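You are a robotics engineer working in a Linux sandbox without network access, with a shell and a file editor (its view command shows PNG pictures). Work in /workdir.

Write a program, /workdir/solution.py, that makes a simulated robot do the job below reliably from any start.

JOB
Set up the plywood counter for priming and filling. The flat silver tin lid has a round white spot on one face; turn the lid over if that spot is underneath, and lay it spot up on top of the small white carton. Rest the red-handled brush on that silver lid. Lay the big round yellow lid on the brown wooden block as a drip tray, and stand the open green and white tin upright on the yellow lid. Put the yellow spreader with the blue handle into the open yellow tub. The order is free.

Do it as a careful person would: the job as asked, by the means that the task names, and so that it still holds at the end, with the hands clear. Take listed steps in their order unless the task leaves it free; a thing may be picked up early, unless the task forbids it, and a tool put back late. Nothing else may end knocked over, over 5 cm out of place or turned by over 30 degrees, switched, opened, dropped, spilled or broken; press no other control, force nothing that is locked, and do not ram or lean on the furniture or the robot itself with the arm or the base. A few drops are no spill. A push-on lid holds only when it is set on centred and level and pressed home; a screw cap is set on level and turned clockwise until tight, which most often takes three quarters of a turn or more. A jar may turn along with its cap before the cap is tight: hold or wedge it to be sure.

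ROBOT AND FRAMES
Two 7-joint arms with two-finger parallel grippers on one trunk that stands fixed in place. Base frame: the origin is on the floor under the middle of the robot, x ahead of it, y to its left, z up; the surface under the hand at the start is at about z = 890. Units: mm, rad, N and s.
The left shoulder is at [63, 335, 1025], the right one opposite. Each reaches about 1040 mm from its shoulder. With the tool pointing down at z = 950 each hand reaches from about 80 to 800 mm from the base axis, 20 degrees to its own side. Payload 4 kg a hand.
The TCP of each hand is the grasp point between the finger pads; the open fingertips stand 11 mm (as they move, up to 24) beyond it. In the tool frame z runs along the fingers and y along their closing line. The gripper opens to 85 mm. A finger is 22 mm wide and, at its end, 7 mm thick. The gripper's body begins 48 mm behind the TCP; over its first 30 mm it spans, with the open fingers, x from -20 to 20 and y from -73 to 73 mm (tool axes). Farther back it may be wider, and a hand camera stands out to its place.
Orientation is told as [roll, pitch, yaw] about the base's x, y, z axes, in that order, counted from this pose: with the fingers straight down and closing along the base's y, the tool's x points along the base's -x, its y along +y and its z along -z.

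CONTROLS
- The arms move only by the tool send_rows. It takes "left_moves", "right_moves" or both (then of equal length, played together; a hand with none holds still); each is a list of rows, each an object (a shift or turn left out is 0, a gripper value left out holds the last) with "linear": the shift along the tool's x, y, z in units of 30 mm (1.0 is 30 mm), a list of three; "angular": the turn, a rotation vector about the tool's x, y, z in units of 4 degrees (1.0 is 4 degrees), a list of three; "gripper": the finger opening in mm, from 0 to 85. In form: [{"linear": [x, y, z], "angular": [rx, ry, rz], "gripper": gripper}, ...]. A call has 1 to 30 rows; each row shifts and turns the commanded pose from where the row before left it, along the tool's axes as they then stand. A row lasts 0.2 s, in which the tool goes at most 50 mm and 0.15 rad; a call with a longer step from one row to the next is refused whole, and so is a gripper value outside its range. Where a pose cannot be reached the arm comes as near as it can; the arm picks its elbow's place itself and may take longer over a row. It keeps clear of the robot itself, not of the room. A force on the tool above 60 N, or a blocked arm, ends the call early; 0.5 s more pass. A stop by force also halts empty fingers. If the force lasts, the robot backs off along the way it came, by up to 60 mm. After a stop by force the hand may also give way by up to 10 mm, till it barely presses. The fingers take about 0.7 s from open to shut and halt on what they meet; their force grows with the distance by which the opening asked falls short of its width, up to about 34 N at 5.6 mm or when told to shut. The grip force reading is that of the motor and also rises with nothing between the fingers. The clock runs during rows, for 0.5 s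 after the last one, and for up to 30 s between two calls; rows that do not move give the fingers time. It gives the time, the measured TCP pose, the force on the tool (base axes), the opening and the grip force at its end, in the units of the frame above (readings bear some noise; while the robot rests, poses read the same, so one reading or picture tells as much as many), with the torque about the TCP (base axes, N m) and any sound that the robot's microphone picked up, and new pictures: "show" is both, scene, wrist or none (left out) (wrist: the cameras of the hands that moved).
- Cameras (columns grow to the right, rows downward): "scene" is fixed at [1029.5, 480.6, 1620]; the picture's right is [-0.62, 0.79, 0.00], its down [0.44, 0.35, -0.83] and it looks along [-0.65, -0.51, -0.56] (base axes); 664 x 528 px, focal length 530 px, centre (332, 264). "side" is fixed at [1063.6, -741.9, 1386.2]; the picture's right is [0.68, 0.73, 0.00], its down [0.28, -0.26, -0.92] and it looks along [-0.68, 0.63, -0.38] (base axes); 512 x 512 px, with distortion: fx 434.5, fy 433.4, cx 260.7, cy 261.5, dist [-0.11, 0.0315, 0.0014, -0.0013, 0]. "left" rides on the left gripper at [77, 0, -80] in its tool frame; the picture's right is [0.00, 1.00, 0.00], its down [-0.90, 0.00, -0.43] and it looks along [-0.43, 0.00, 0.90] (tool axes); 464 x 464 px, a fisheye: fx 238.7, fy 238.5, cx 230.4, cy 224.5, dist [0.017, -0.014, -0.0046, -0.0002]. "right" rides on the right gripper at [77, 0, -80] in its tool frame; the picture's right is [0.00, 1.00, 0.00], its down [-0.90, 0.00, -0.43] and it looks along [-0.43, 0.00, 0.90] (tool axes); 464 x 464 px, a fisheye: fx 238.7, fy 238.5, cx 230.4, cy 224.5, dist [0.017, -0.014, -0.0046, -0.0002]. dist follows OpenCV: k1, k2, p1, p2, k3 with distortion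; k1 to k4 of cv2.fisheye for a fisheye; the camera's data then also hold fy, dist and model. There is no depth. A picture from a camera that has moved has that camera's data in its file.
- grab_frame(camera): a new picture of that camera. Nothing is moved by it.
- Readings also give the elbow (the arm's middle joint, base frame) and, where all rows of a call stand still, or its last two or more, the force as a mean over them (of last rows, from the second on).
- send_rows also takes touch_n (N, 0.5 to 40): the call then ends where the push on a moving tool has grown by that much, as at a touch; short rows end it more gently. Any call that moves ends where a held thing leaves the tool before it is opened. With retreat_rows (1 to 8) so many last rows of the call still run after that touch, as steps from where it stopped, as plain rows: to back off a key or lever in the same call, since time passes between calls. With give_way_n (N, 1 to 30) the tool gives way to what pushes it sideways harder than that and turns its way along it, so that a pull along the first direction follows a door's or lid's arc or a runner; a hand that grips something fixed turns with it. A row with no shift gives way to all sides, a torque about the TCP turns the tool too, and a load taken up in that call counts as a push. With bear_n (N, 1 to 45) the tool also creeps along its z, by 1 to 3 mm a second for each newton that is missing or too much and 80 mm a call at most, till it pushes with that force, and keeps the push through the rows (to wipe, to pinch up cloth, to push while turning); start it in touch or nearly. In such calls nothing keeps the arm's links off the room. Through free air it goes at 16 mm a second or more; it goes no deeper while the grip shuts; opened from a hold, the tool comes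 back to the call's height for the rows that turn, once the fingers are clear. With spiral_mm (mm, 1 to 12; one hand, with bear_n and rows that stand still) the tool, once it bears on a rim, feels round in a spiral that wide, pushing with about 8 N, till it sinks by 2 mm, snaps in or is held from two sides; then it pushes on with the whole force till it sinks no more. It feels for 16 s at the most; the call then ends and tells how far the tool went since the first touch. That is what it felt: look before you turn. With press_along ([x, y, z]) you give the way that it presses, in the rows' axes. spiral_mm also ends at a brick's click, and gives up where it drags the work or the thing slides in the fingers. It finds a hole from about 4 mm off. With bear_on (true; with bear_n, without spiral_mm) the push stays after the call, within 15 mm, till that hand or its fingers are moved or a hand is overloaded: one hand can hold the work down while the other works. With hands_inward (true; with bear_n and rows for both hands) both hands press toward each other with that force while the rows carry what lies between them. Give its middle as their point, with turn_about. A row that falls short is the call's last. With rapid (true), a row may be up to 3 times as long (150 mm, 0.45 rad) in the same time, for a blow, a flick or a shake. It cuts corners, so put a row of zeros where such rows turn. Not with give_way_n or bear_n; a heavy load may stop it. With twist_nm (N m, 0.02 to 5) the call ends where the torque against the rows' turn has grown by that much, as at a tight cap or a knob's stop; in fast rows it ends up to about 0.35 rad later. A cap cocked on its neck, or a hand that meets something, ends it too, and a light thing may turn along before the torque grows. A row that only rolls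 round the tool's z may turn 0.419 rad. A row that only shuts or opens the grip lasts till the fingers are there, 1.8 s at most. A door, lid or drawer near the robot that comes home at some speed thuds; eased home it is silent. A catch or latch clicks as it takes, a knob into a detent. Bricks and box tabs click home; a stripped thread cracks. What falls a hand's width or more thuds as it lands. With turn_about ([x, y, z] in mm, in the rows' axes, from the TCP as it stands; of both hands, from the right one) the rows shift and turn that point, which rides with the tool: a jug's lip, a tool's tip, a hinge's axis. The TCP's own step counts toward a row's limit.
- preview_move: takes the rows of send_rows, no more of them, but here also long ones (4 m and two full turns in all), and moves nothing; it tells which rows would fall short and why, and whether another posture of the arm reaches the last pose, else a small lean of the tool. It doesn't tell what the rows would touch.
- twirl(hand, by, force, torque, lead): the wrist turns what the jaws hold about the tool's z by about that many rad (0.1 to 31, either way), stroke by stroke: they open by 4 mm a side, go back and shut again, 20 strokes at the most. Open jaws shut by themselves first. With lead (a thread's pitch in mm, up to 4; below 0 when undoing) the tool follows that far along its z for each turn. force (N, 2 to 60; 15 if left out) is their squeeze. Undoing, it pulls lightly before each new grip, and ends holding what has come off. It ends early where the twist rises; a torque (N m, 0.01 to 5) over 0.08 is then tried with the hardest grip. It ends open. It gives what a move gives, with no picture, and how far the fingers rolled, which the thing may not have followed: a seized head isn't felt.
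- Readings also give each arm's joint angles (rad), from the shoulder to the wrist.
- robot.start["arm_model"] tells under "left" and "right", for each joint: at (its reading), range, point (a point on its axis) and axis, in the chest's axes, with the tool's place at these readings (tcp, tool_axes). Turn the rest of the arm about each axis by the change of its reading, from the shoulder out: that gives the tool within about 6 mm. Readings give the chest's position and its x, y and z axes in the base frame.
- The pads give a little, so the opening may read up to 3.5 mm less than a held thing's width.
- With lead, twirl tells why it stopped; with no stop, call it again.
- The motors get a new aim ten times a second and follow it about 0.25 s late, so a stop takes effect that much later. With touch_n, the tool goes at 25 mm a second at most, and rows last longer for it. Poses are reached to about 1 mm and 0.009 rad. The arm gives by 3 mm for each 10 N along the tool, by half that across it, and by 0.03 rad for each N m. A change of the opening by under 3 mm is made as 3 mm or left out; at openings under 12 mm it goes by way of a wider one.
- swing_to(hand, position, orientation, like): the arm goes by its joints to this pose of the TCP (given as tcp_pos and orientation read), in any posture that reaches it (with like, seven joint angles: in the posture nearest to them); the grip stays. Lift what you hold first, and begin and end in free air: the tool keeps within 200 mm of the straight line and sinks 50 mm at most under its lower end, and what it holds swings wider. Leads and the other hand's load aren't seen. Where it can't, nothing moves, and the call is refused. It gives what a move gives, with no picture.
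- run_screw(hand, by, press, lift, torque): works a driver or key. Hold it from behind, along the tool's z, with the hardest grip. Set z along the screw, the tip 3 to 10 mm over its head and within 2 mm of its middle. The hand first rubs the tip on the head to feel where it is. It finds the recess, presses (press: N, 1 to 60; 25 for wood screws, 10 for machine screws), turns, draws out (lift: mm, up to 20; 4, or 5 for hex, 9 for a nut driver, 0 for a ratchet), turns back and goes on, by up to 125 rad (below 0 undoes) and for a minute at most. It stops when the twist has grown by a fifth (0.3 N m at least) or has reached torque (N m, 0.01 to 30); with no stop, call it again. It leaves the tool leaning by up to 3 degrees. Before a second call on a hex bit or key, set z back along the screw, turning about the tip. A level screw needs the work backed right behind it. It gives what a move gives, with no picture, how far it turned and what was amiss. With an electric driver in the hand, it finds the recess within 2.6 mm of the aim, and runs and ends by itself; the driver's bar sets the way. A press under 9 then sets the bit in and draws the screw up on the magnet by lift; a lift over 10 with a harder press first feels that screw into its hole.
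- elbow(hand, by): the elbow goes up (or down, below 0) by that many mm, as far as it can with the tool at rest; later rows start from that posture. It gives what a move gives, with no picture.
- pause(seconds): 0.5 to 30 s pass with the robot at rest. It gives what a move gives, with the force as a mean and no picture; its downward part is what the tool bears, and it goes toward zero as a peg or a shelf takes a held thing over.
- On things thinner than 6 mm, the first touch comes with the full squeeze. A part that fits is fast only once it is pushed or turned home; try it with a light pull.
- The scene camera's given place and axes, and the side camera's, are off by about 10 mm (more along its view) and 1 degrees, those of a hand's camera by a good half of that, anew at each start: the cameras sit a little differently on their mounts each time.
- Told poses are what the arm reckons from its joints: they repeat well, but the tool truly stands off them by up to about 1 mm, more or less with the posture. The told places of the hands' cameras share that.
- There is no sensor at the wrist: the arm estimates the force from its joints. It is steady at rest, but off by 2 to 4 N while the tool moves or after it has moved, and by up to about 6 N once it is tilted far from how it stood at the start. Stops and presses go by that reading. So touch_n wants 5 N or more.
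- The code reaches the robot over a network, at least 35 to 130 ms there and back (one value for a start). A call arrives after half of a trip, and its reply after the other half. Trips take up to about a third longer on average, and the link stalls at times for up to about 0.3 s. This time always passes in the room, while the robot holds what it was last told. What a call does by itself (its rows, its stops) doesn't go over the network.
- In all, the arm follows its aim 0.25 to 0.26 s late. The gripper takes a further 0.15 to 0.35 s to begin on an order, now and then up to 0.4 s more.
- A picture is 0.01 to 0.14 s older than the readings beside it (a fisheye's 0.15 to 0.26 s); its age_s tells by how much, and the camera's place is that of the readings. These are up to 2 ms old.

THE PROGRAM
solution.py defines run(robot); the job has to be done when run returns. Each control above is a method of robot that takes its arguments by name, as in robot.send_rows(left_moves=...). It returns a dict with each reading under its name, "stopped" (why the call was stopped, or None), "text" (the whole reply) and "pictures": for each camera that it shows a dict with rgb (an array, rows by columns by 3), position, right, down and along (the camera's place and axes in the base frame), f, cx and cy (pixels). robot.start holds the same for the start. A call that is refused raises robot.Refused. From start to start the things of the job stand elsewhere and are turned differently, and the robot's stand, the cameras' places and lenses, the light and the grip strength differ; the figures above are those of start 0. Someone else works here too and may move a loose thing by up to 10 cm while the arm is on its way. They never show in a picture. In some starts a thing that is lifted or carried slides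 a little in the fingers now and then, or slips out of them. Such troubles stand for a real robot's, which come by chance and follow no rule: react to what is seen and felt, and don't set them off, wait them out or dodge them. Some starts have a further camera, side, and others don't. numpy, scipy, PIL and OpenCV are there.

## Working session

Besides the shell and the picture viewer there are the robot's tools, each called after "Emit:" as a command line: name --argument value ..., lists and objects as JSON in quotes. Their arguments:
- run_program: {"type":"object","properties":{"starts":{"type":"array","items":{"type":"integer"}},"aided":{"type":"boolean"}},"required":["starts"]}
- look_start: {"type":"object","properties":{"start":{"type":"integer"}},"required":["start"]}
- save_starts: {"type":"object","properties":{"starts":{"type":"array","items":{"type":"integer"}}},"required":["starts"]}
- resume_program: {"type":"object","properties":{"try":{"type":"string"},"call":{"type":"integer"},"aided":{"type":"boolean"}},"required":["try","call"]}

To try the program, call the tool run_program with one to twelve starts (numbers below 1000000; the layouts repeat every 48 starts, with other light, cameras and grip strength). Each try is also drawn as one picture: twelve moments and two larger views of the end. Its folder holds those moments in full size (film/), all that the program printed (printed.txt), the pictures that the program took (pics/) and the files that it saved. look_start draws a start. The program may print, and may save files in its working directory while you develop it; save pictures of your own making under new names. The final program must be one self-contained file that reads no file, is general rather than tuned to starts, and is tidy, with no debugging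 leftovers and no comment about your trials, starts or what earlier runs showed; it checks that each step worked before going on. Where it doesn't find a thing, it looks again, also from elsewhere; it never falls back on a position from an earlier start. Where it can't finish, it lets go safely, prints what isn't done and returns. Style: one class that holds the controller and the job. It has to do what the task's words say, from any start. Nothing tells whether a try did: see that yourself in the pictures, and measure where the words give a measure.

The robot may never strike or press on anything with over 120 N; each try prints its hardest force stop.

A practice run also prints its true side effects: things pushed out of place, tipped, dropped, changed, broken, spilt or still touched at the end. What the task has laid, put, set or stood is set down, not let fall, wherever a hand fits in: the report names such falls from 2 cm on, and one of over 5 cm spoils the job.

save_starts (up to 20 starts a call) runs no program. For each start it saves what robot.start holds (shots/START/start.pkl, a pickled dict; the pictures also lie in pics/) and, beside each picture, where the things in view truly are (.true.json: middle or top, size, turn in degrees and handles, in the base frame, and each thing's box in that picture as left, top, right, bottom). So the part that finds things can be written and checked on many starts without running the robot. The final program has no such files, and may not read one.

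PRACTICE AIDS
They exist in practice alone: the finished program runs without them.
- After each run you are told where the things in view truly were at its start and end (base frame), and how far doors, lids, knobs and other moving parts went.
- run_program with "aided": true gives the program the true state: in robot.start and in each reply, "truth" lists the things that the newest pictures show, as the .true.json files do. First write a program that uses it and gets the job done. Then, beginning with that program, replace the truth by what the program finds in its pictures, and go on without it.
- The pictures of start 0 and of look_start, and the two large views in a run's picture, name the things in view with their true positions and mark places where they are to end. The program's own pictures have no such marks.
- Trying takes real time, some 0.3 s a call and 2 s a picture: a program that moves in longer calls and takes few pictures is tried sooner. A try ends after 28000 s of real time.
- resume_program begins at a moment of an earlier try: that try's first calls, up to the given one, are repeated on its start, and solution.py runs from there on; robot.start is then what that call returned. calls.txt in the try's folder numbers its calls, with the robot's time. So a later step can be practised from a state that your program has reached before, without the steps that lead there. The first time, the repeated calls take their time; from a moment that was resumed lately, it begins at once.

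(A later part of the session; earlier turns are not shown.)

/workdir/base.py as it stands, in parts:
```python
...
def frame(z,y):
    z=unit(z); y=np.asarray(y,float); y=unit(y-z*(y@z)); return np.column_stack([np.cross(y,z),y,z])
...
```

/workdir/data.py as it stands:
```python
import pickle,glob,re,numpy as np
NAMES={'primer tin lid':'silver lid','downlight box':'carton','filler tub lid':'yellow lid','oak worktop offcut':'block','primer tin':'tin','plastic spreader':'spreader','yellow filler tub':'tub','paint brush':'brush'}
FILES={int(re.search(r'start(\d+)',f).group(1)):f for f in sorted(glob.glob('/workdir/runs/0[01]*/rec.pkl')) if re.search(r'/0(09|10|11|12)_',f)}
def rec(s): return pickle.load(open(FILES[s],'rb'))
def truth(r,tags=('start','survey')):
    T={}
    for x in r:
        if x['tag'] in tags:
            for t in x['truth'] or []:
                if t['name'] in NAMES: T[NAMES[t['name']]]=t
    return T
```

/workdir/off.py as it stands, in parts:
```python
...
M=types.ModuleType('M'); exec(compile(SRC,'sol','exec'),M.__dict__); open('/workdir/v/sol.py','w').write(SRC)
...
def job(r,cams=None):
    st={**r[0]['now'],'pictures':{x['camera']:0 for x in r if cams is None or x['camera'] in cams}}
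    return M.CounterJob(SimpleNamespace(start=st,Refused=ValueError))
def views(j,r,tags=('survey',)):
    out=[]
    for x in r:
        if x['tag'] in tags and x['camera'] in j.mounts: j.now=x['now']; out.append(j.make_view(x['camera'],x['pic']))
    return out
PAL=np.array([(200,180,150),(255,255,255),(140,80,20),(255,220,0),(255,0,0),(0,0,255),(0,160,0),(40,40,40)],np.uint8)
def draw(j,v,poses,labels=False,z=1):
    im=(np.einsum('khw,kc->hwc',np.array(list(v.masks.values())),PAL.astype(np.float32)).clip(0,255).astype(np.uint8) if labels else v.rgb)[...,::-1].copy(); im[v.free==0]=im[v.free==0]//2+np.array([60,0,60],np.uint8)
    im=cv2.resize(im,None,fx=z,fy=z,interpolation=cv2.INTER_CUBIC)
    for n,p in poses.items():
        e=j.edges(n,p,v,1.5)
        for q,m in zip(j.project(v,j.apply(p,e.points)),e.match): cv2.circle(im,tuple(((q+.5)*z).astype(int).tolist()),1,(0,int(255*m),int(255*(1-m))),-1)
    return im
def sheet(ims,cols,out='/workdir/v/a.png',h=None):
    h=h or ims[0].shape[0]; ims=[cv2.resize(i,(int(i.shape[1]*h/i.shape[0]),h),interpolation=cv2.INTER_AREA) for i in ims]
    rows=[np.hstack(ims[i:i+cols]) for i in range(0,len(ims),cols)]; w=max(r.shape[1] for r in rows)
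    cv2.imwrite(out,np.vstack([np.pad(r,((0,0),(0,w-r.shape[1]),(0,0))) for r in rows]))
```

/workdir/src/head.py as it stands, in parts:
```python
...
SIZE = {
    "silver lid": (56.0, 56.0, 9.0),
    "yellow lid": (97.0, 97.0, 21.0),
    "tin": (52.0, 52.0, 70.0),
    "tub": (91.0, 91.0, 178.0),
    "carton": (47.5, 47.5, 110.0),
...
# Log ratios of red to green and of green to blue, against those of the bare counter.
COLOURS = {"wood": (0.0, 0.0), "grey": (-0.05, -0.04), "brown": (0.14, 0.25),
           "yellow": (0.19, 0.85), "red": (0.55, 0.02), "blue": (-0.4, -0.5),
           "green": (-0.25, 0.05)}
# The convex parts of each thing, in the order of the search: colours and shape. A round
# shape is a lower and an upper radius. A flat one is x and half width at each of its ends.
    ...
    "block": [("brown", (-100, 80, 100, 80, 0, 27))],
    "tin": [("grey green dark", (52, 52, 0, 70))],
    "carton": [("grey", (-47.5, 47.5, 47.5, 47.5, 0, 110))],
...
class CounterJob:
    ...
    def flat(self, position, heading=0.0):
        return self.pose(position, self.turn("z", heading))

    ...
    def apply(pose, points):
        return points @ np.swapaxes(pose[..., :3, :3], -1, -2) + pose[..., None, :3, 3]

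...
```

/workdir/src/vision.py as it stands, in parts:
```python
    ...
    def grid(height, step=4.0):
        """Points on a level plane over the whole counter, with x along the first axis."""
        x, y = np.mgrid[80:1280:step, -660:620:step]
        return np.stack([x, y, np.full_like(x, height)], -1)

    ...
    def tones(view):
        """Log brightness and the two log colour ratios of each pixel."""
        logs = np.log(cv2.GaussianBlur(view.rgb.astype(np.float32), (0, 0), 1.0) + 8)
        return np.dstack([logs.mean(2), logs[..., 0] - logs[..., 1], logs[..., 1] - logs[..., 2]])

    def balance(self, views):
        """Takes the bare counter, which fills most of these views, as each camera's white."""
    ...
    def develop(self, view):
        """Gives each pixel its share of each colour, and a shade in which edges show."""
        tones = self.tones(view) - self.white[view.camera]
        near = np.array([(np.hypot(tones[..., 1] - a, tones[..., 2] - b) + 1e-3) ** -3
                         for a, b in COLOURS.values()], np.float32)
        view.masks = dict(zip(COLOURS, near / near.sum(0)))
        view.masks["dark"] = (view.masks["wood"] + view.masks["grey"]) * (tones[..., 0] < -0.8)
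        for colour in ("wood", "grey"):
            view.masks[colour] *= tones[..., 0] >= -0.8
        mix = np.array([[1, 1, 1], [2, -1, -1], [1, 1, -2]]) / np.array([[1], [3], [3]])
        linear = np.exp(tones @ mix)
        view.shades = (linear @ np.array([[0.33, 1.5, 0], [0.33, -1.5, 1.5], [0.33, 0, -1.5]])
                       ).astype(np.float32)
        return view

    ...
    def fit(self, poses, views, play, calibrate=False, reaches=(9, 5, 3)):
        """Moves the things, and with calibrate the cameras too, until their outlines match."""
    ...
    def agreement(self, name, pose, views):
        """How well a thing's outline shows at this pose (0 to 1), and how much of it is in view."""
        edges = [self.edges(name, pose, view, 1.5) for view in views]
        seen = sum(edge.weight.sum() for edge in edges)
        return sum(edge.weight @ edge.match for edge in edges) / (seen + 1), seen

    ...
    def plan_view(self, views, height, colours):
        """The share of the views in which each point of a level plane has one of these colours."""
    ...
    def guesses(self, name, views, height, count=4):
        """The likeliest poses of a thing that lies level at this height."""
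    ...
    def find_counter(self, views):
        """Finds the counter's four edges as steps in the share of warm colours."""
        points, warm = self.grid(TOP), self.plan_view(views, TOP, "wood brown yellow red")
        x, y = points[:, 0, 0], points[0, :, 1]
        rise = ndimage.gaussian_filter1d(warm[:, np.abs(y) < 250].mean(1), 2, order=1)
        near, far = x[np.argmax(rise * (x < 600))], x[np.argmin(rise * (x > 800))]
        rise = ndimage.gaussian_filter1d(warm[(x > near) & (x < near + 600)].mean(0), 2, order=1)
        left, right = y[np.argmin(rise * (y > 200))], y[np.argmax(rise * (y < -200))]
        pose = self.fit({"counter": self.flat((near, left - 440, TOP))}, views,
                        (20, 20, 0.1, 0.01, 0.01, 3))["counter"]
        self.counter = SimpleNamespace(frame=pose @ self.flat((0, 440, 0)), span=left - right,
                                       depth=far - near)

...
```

View /workdir/v/a.png

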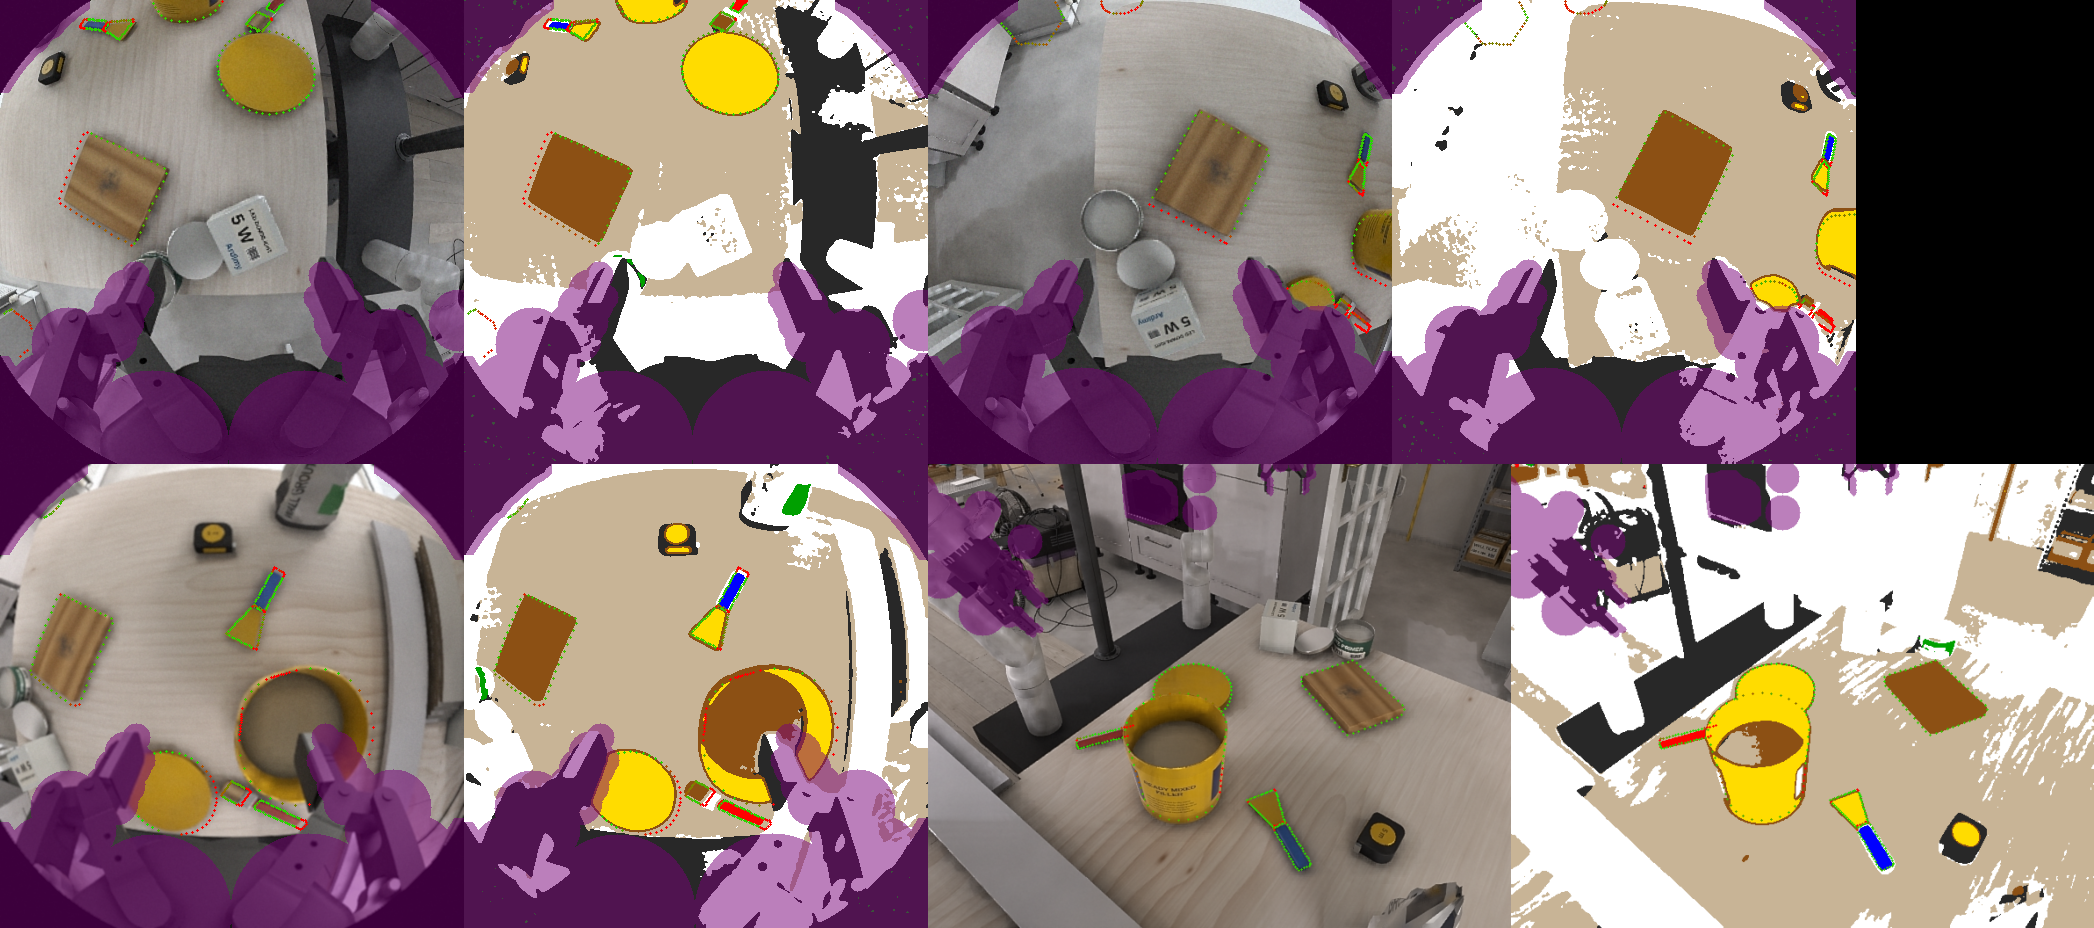

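```bash
cd /workdir && cat > v3.py <<'E'
from off import *
import sys
ims=[]
for s in map(int,sys.argv[1:]):
    r=data.rec(s); T=data.truth(r); j=job(r); V=views(j,r); j.balance(V); V=[j.develop(v) for v in V]
    j.find_counter(V); print(j.counter.frame[:2,3],j.counter.span,j.counter.depth,T['yellow lid']['centre'],j.white)
    for z,c in ((890,"wood brown yellow red"),(899,'grey'),(960,'grey green dark'),(1000,'grey')):
        ims.append(cv2.resize((255*j.plan_view(V,z,c))[::-1,::-1].astype(np.uint8),None,fx=1.4,fy=1.4)[...,None].repeat(3,2))
sheet(ims,4)
E
python v3.py 15 9 39
```

```text
[384.66 406.74] 948.0 532.0 [510.0, -50.0, 906.0] {'scene': array([5.01, 0.04, 0.06], dtype=float32), 'right': array([5.01, 0.03, 0.05], dtype=float32), 'left': array([5.1 , 0.04, 0.05], dtype=float32), 'side': array([4.9 , 0.04, 0.06], dtype=float32)}
[288.06 358.32] 948.0 904.0 [410.0, -100.0, 906.0] {'scene': array([4.89, 0.09, 0.09], dtype=float32), 'right': array([5.11, 0.07, 0.07], dtype=float32), 'left': array([5.03, 0.04, 0.04], dtype=float32), 'side': array([4.97, 0.09, 0.08], dtype=float32)}
[346.85 426.92] 960.0 920.0 [460.0, -50.0, 906.0] {'scene': array([ 4.89, -0.02, -0.01], dtype=float32), 'right': array([4.88, 0.09, 0.05], dtype=float32), 'left': array([5.02, 0.02, 0.  ], dtype=float32), 'side': array([4.87, 0.04, 0.01], dtype=float32)}
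```

View /workdir/v/a.png

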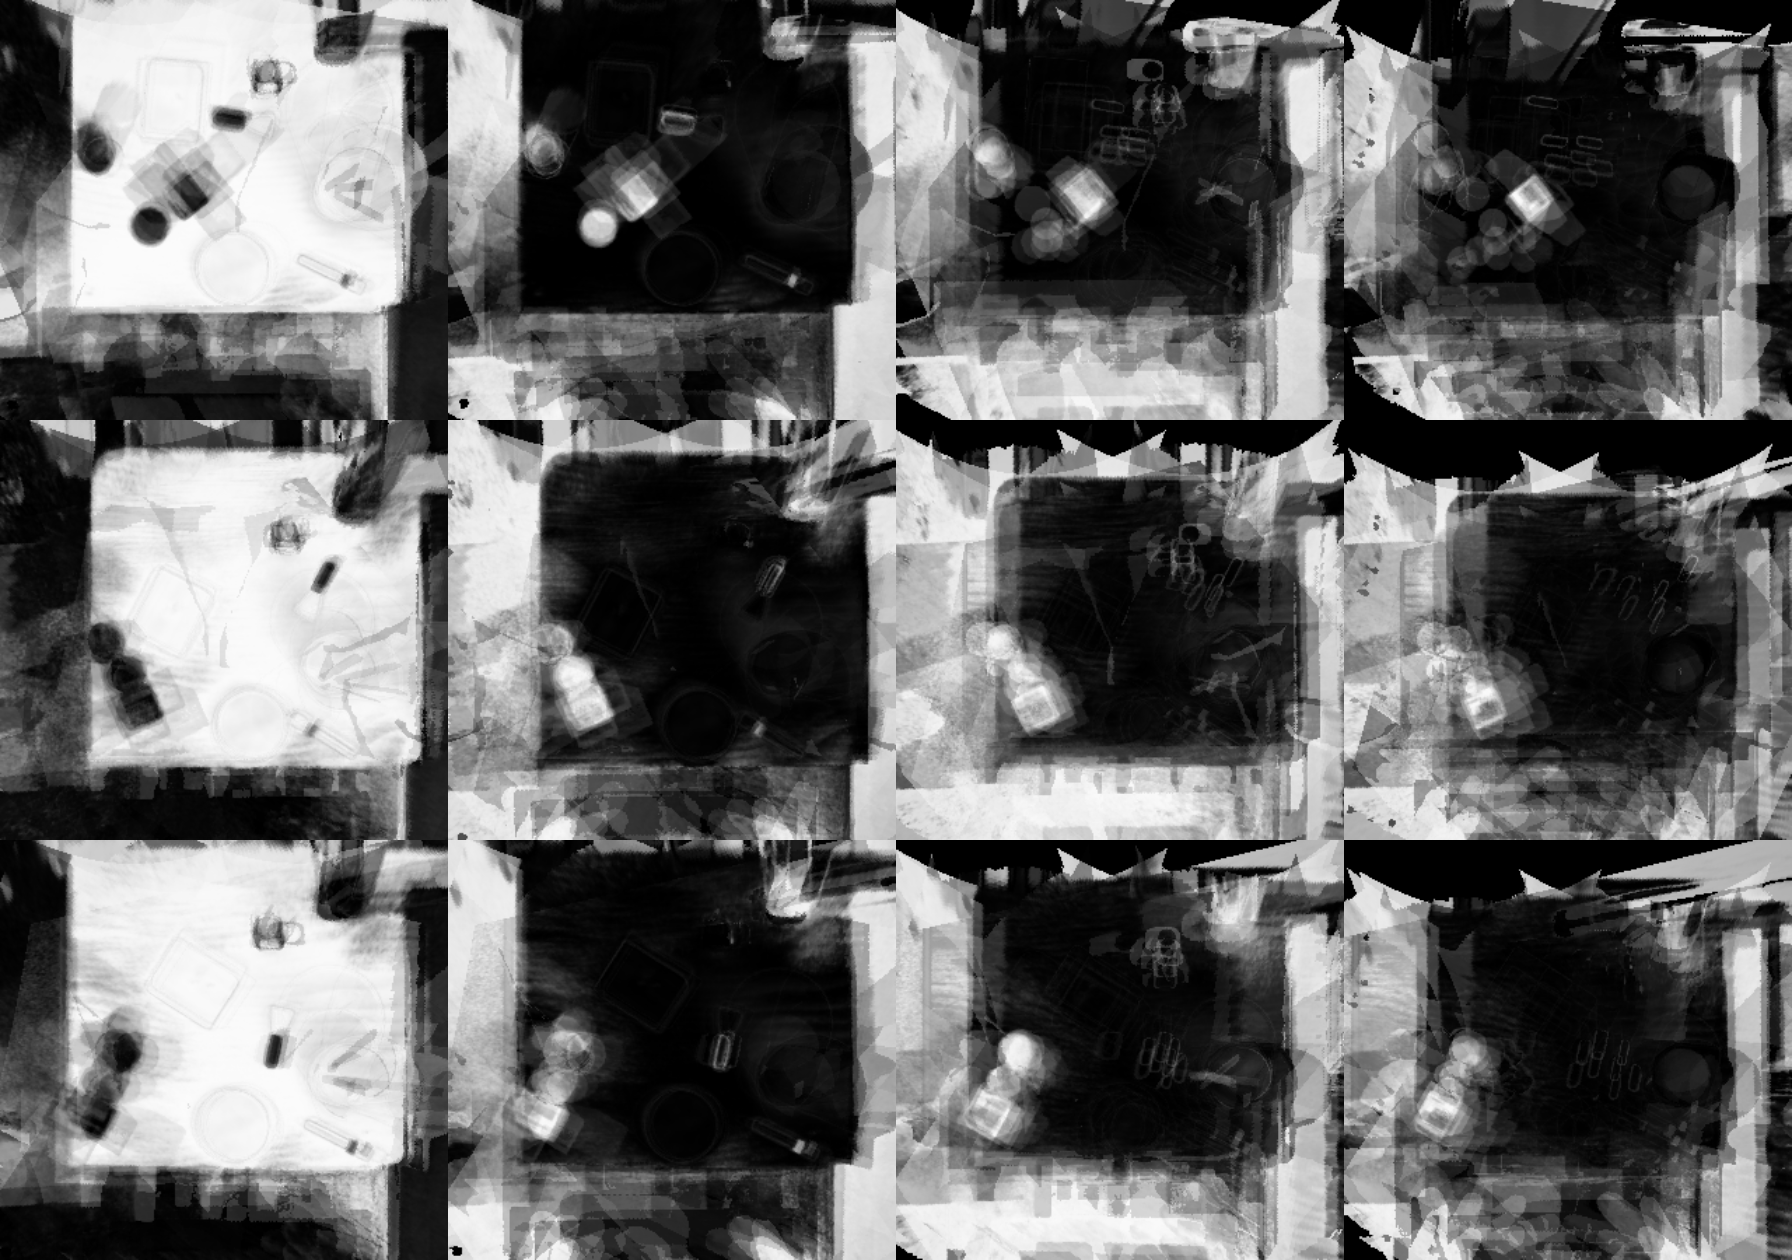

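```bash
cd /workdir && python - <<'E'
s=open('src/vision.py').read()
s=s.replace("np.mgrid[80:1280:step, -660:620:step]","np.mgrid[80:1440:step, -660:620:step]")
a=s.index('        view.masks["dark"] = '); b=s.index("        mix = ")
s=s[:a]+'''        pale, lit = view.masks["pale"], tones[..., 0] > -0.8
        cool = np.clip((-tones[..., 1] - tones[..., 2] - 0.025) / 0.04, 0, 1)
        view.masks.update(wood=pale * lit * (1 - cool), grey=pale * lit * cool, dark=pale * ~lit)
'''+s[b:]
s=s.replace("warm[:, np.abs(y) < 250].mean(1)","np.median(warm[:, np.abs(y) < 300], 1)").replace("warm[(x > near) & (x < near + 600)].mean(0)","np.median(warm[(x > near) & (x < far)], 0)")
open('src/vision.py','w').write(s)
s=open('src/head.py').read()
a=s.index('COLOURS = '); b=s.index('# The convex')
s=s[:a]+'''COLOURS = {"pale": (-0.02, -0.01), "brown": (0.15, 0.26), "yellow": (0.19, 0.85),
           "red": (0.55, 0.02), "blue": (-0.4, -0.5), "green": (-0.25, 0.05)}
'''+s[b:]
open('src/head.py','w').write(s)
s=open('off.py').read()
s=s.replace("PAL=np.array([(200,180,150),(255,255,255),(140,80,20),(255,220,0),(255,0,0),(0,0,255),(0,160,0),(40,40,40)],np.uint8)","PAL=np.array([(0,0,0),(140,80,20),(255,220,0),(255,0,0),(0,0,255),(0,160,0),(200,180,150),(255,255,255),(40,40,40)],np.uint8)")
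open('off.py','w').write(s)
E
cat > v4.py <<'E'
from off import *
import sys,pickle
FLAT=(30,30,.5,.1,.1,20); LOOSE=(30,30,20,15,15,20)
def one(s):
    r=data.rec(s); T=data.truth(r); j=job(r); V=views(j,r); j.balance(V); V=[j.develop(v) for v in V]
    j.find_counter(V)
    for n in ('tub','yellow lid','block'):
        res=[j.fit({n:g},V,FLAT)[n] for g in j.guesses(n,V,890,2)]
        j.things[n]=max(res,key=lambda p:j.agreement(n,p,V)[0])
    j.things=j.fit(j.things,V,FLAT,True,(16,12,8,5,3)); j.find_counter(V); y=np.array(T['yellow lid']['centre'])
    out='%3d '%s+str((j.counter.frame[:2,3]-y[:2]).round())+' %d %d'%(j.counter.span,j.counter.depth)
    for n in ('tin','carton','silver lid','spreader','brush'):
        res=[j.fit({n:g},V,FLAT)[n] for g in j.guesses(n,V,890,5)]
        if n=='silver lid': res+=[j.fit({n:p},V,LOOSE,reaches=(9,7,5,3))[n] for p in res]
        c=np.array(T[n]['centre']) if n in T else np.zeros(3)
        sc=np.array([j.agreement(n,p,V)[0] for p in res]); er=np.array([np.linalg.norm(j.apply(p,np.array([[0,0,M.SIZE[n][2]/2]]))[0]-c) for p in res])
        good=er<12; k=np.argmax(sc)
        out+=' | %s %.2f/%.2f e%.0f'%(n[:3],sc[good].max() if good.any() else 0,sc[~good].max() if (~good).any() else 0,er[k])
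        if good.any(): j.things[n]=res[np.argmax(sc*good)]
        if n=='silver lid': out+=' flat %.2f tilt %.0f/%d'%(sc[:len(sc)//2].max(),np.degrees(np.arccos(res[k][2,2])),180-T[n]['tilt'] if n in T else -1)
    print(out,flush=True)
    return j,V,T
if __name__=='__main__':
    for s in (map(int,sys.argv[1:]) if sys.argv[1:] else data.FILES): j,V,T=one(s)
    P={**j.things,'counter':j.counter.frame@j.flat((0,-440,0))}
    sheet([draw(j,V[k],P,l) for k in (1,2,6,8) for l in (0,1)],4)
E
time python v4.py
```

```text
 27 [-121.  467.] 960 992 | tin 0.60/0.52 e2 | car 0.55/0.27 e1 | sil 0.56/0.51 e4 flat 0.46 tilt 20/17 | spr 0.67/0.32 e2 | bru 0.66/0.51 e2
 39 [-121.  466.] 952 984 | tin 0.64/0.53 e1 | car 0.62/0.47 e1 | sil 0.00/0.51 e98 flat 0.48 tilt 2/27 | spr 0.70/0.35 e1 | bru 0.68/0.48 e4
  4 [-122.  469.] 956 924 | tin 0.69/0.38 e3 | car 0.59/0.20 e1 | sil 0.53/0.51 e4 flat 0.51 tilt 18/11 | spr 0.72/0.35 e1 | bru 0.63/0.48 e1
  9 [-121.  467.] 952 1108 | tin 0.00/0.49 e604 | car 0.62/0.28 e2 | sil 0.00/0.46 e837 flat 0.46 tilt 0/23 | spr 0.65/0.32 e1 | bru 0.68/0.51 e1
  0 [-122.  467.] 956 1176 | tin 0.58/0.38 e2 | car 0.66/0.30 e3 | sil 0.52/0.53 e151 flat 0.50 tilt 10/0 | spr 0.69/0.33 e2 | bru 0.62/0.48 e1
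  1 [-121.  467.] 956 1060 | tin 0.56/0.25 e2 | car 0.57/0.17 e1 | sil 0.43/0.49 e145 flat 0.42 tilt 14/0 | spr 0.63/0.30 e2 | bru 0.69/0.38 e3
 11 [-120.  466.] 952 1028 | tin 0.60/0.23 e4 | car 0.68/0.19 e0 | sil 0.49/0.61 e128 flat 0.59 tilt 11/0 | spr 0.64/0.30 e1 | bru 0.65/0.48 e2
 12 [-120.  468.] 964 1000 | tin 0.55/0.52 e6 | car 0.57/0.28 e1 | sil 0.51/0.54 e939 flat 0.53 tilt 4/0 | spr 0.69/0.38 e3 | bru 0.64/0.48 e2
 13 [-120.  468.] 952 1036 | tin 0.61/0.32 e1 | car 0.53/0.31 e1 | sil 0.62/0.46 e1 flat 0.62 tilt 0/0 | spr 0.66/0.46 e3 | bru 0.71/0.51 e2
 14 [-120.  467.] 952 1088 | tin 0.55/0.44 e1 | car 0.62/0.27 e1 | sil 0.46/0.56 e138 flat 0.49 tilt 9/0 | spr 0.74/0.36 e1 | bru 0.65/0.55 e1
 15 [-121.  469.] 964 936 | tin 0.59/0.52 e4 | car 0.54/0.14 e1 | sil 0.49/0.45 e3 flat 0.48 tilt 6/0 | spr 0.69/0.48 e1 | bru 0.69/0.49 e2
 16 [-119.  467.] 960 992 | tin 0.56/0.35 e1 | car 0.54/0.31 e1 | sil 0.00/0.51 e1564 flat 0.50 tilt 2/180 | spr 0.73/0.37 e1 | bru 0.67/0.44 e2
  2 [-121.  468.] 956 1028 | tin 0.56/0.32 e3 | car 0.59/0.25 e2 | sil 0.51/0.50 e3 flat 0.51 tilt 4/0 | spr 0.73/0.36 e1 | bru 0.65/0.51 e2
  3 [-119.  467.] 956 1080 | tin 0.00/0.16 e425 | car 0.58/0.15 e1 | sil 0.45/0.56 e130 flat 0.46 tilt 14/0 | spr 0.74/0.41 e1 | bru 0.69/0.52 e1
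  7 [-118.  466.] 960 964 | tin 0.63/0.33 e4 | car 0.58/0.23 e1 | sil 0.53/0.52 e4 flat 0.53 tilt 6/0 | spr 0.73/0.37 e2 | bru 0.66/0.52 e2
  8 [-119.  467.] 956 924 | tin 0.62/0.43 e1 | car 0.57/0.26 e1 | sil 0.62/0.42 e4 flat 0.62 tilt 6/0 | spr 0.75/0.39 e0 | bru 0.66/0.51 e2
 65 [-120.  469.] 960 1132 | tin 0.54/0.45 e2 | car 0.63/0.28 e2 | sil 0.56/0.53 e6 flat 0.54 tilt 6/0 | spr 0.63/0.31 e2 | bru 0.64/0.54 e3
 67 [-121.  466.] 952 924 | tin 0.60/0.44 e2 | car 0.57/0.29 e2 | sil 0.55/0.50 e2 flat 0.55 tilt 0/0 | spr 0.64/0.34 e1 | bru 0.65/0.50 e2
 70 [-122.  469.] 948 1008 | tin 0.68/0.39 e3 | car 0.65/0.15 e2 | sil 0.50/0.60 e131 flat 0.57 tilt 5/0 | spr 0.68/0.35 e1 | bru 0.68/0.50 e1
 72 [-121.  467.] 960 932 | tin 0.52/0.41 e2 | car 0.58/0.14 e1 | sil 0.30/0.59 e137 flat 0.50 tilt 17/0 | spr 0.75/0.37 e1 | bru 0.69/0.51 e2
 77 [-120.  468.] 960 984 | tin 0.61/0.46 e3 | car 0.55/0.37 e1 | sil 0.57/0.41 e4 flat 0.56 tilt 4/0 | spr 0.72/0.38 e1 | bru 0.69/0.51 e2
 78 [-119.  466.] 956 1048 | tin 0.58/0.30 e2 | car 0.59/0.26 e1 | sil 0.48/0.45 e1 flat 0.48 tilt 3/0 | spr 0.76/0.38 e0 | bru 0.63/0.49 e2
 79 [-119.  467.] 960 1028 | tin 0.67/0.37 e1 | car 0.62/0.28 e1 | sil 0.57/0.57 e135 flat 0.55 tilt 21/0 | spr 0.75/0.53 e3 | bru 0.71/0.51 e2
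 80 [-121.  469.] 956 1012 | tin 0.53/0.41 e2 | car 0.62/0.24 e1 | sil 0.43/0.57 e136 flat 0.46 tilt 7/0 | spr 0.70/0.38 e2 | bru 0.64/0.49 e1
 81 [-120.  467.] 964 968 | tin 0.00/0.36 e781 | car 0.58/0.22 e1 | sil 0.46/0.56 e988 flat 0.51 tilt 2/0 | spr 0.73/0.37 e3 | bru 0.64/0.53 e2
 82 [-120.  467.] 952 976 | tin 0.00/0.43 e802 | car 0.62/0.20 e1 | sil 0.48/0.54 e131 flat 0.47 tilt 11/0 | spr 0.73/0.35 e1 | bru 0.70/0.79 e73
 84 [-120.  468.] 956 1028 | tin 0.00/0.49 e752 | car 0.60/0.22 e2 | sil 0.54/0.50 e4 flat 0.52 tilt 2/0 | spr 0.65/0.35 e2 | bru 0.68/0.56 e1
 85 [-122.  468.] 964 964 | tin 0.47/0.47 e613 | car 0.61/0.23 e1 | sil 0.39/0.58 e137 flat 0.53 tilt 14/0 | spr 0.76/0.40 e1 | bru 0.71/0.55 e1
100 [-120.  467.] 956 1116 | tin 0.65/0.38 e2 | car 0.59/0.15 e1 | sil 0.55/0.49 e2 flat 0.48 tilt 15/11 | spr 0.72/0.36 e1 | bru 0.67/0.50 e2
105 [-120.  465.] 952 1036 | tin 0.53/0.15 e0 | car 0.62/0.20 e2 | sil 0.63/0.53 e5 flat 0.47 tilt 23/23 | spr 0.64/0.34 e2 | bru 0.68/0.52 e2
123 [-120.  467.] 964 928 | tin 0.61/0.36 e3 | car 0.55/0.22 e2 | sil 0.60/0.47 e2 flat 0.44 tilt 9/17 | spr 0.69/0.35 e3 | bru 0.68/0.53 e3
135 [-121.  468.] 952 1008 | tin 0.54/0.28 e1 | car 0.62/0.32 e2 | sil 0.55/0.60 e902 flat 0.56 tilt 8/27 | spr 0.70/0.34 e2 | bru 0.68/0.46 e3
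 58 [-119.  467.] 956 956 | tin 0.55/0.53 e2 | car 0.00/0.19 e991 | sil 0.00/0.43 e1501 flat 0.36 tilt 24/0 | spr 0.68/0.35 e2 | bru 0.66/0.51 e2
 74 [-121.  468.] 952 1016 | tin 0.63/0.54 e0 | car 0.57/0.34 e1 | sil 0.00/0.48 e1532 flat 0.43 tilt 10/2 | spr 0.68/0.41 e1 | bru 0.66/0.49 e2
 91 [-120.  467.] 956 924 | tin 0.62/0.38 e2 | car 0.60/0.24 e2 | sil 0.63/0.54 e2 flat 0.63 tilt 0/0 | spr 0.65/0.37 e2 | bru 0.65/0.61 e4
 92 [-120.  468.] 956 1020 | tin 0.47/0.48 e745 | car 0.61/0.28 e1 | sil 0.41/0.55 e137 flat 0.52 tilt 11/0 | spr 0.71/0.40 e1 | bru 0.67/0.44 e3
 93 [-121.  468.] 956 1088 | tin 0.61/0.40 e3 | car 0.62/0.43 e2 | sil 0.52/0.59 e131 flat 0.48 tilt 2/0 | spr 0.75/0.37 e0 | bru 0.66/0.51 e2
 94 [-120.  468.] 956 1004 | tin 0.54/0.32 e3 | car 0.65/0.44 e1 | sil 0.41/0.56 e150 flat 0.48 tilt 18/0 | spr 0.68/0.34 e3 | bru 0.69/0.47 e4
 95 [-121.  467.] 960 1044 | tin 0.70/0.28 e1 | car 0.61/0.49 e1 | sil 0.55/0.61 e142 flat 0.54 tilt 24/0 | spr 0.71/0.35 e1 | bru 0.69/0.76 e74
real	3m16.203s
user	3m31.110s
sys	0m2.294s
```

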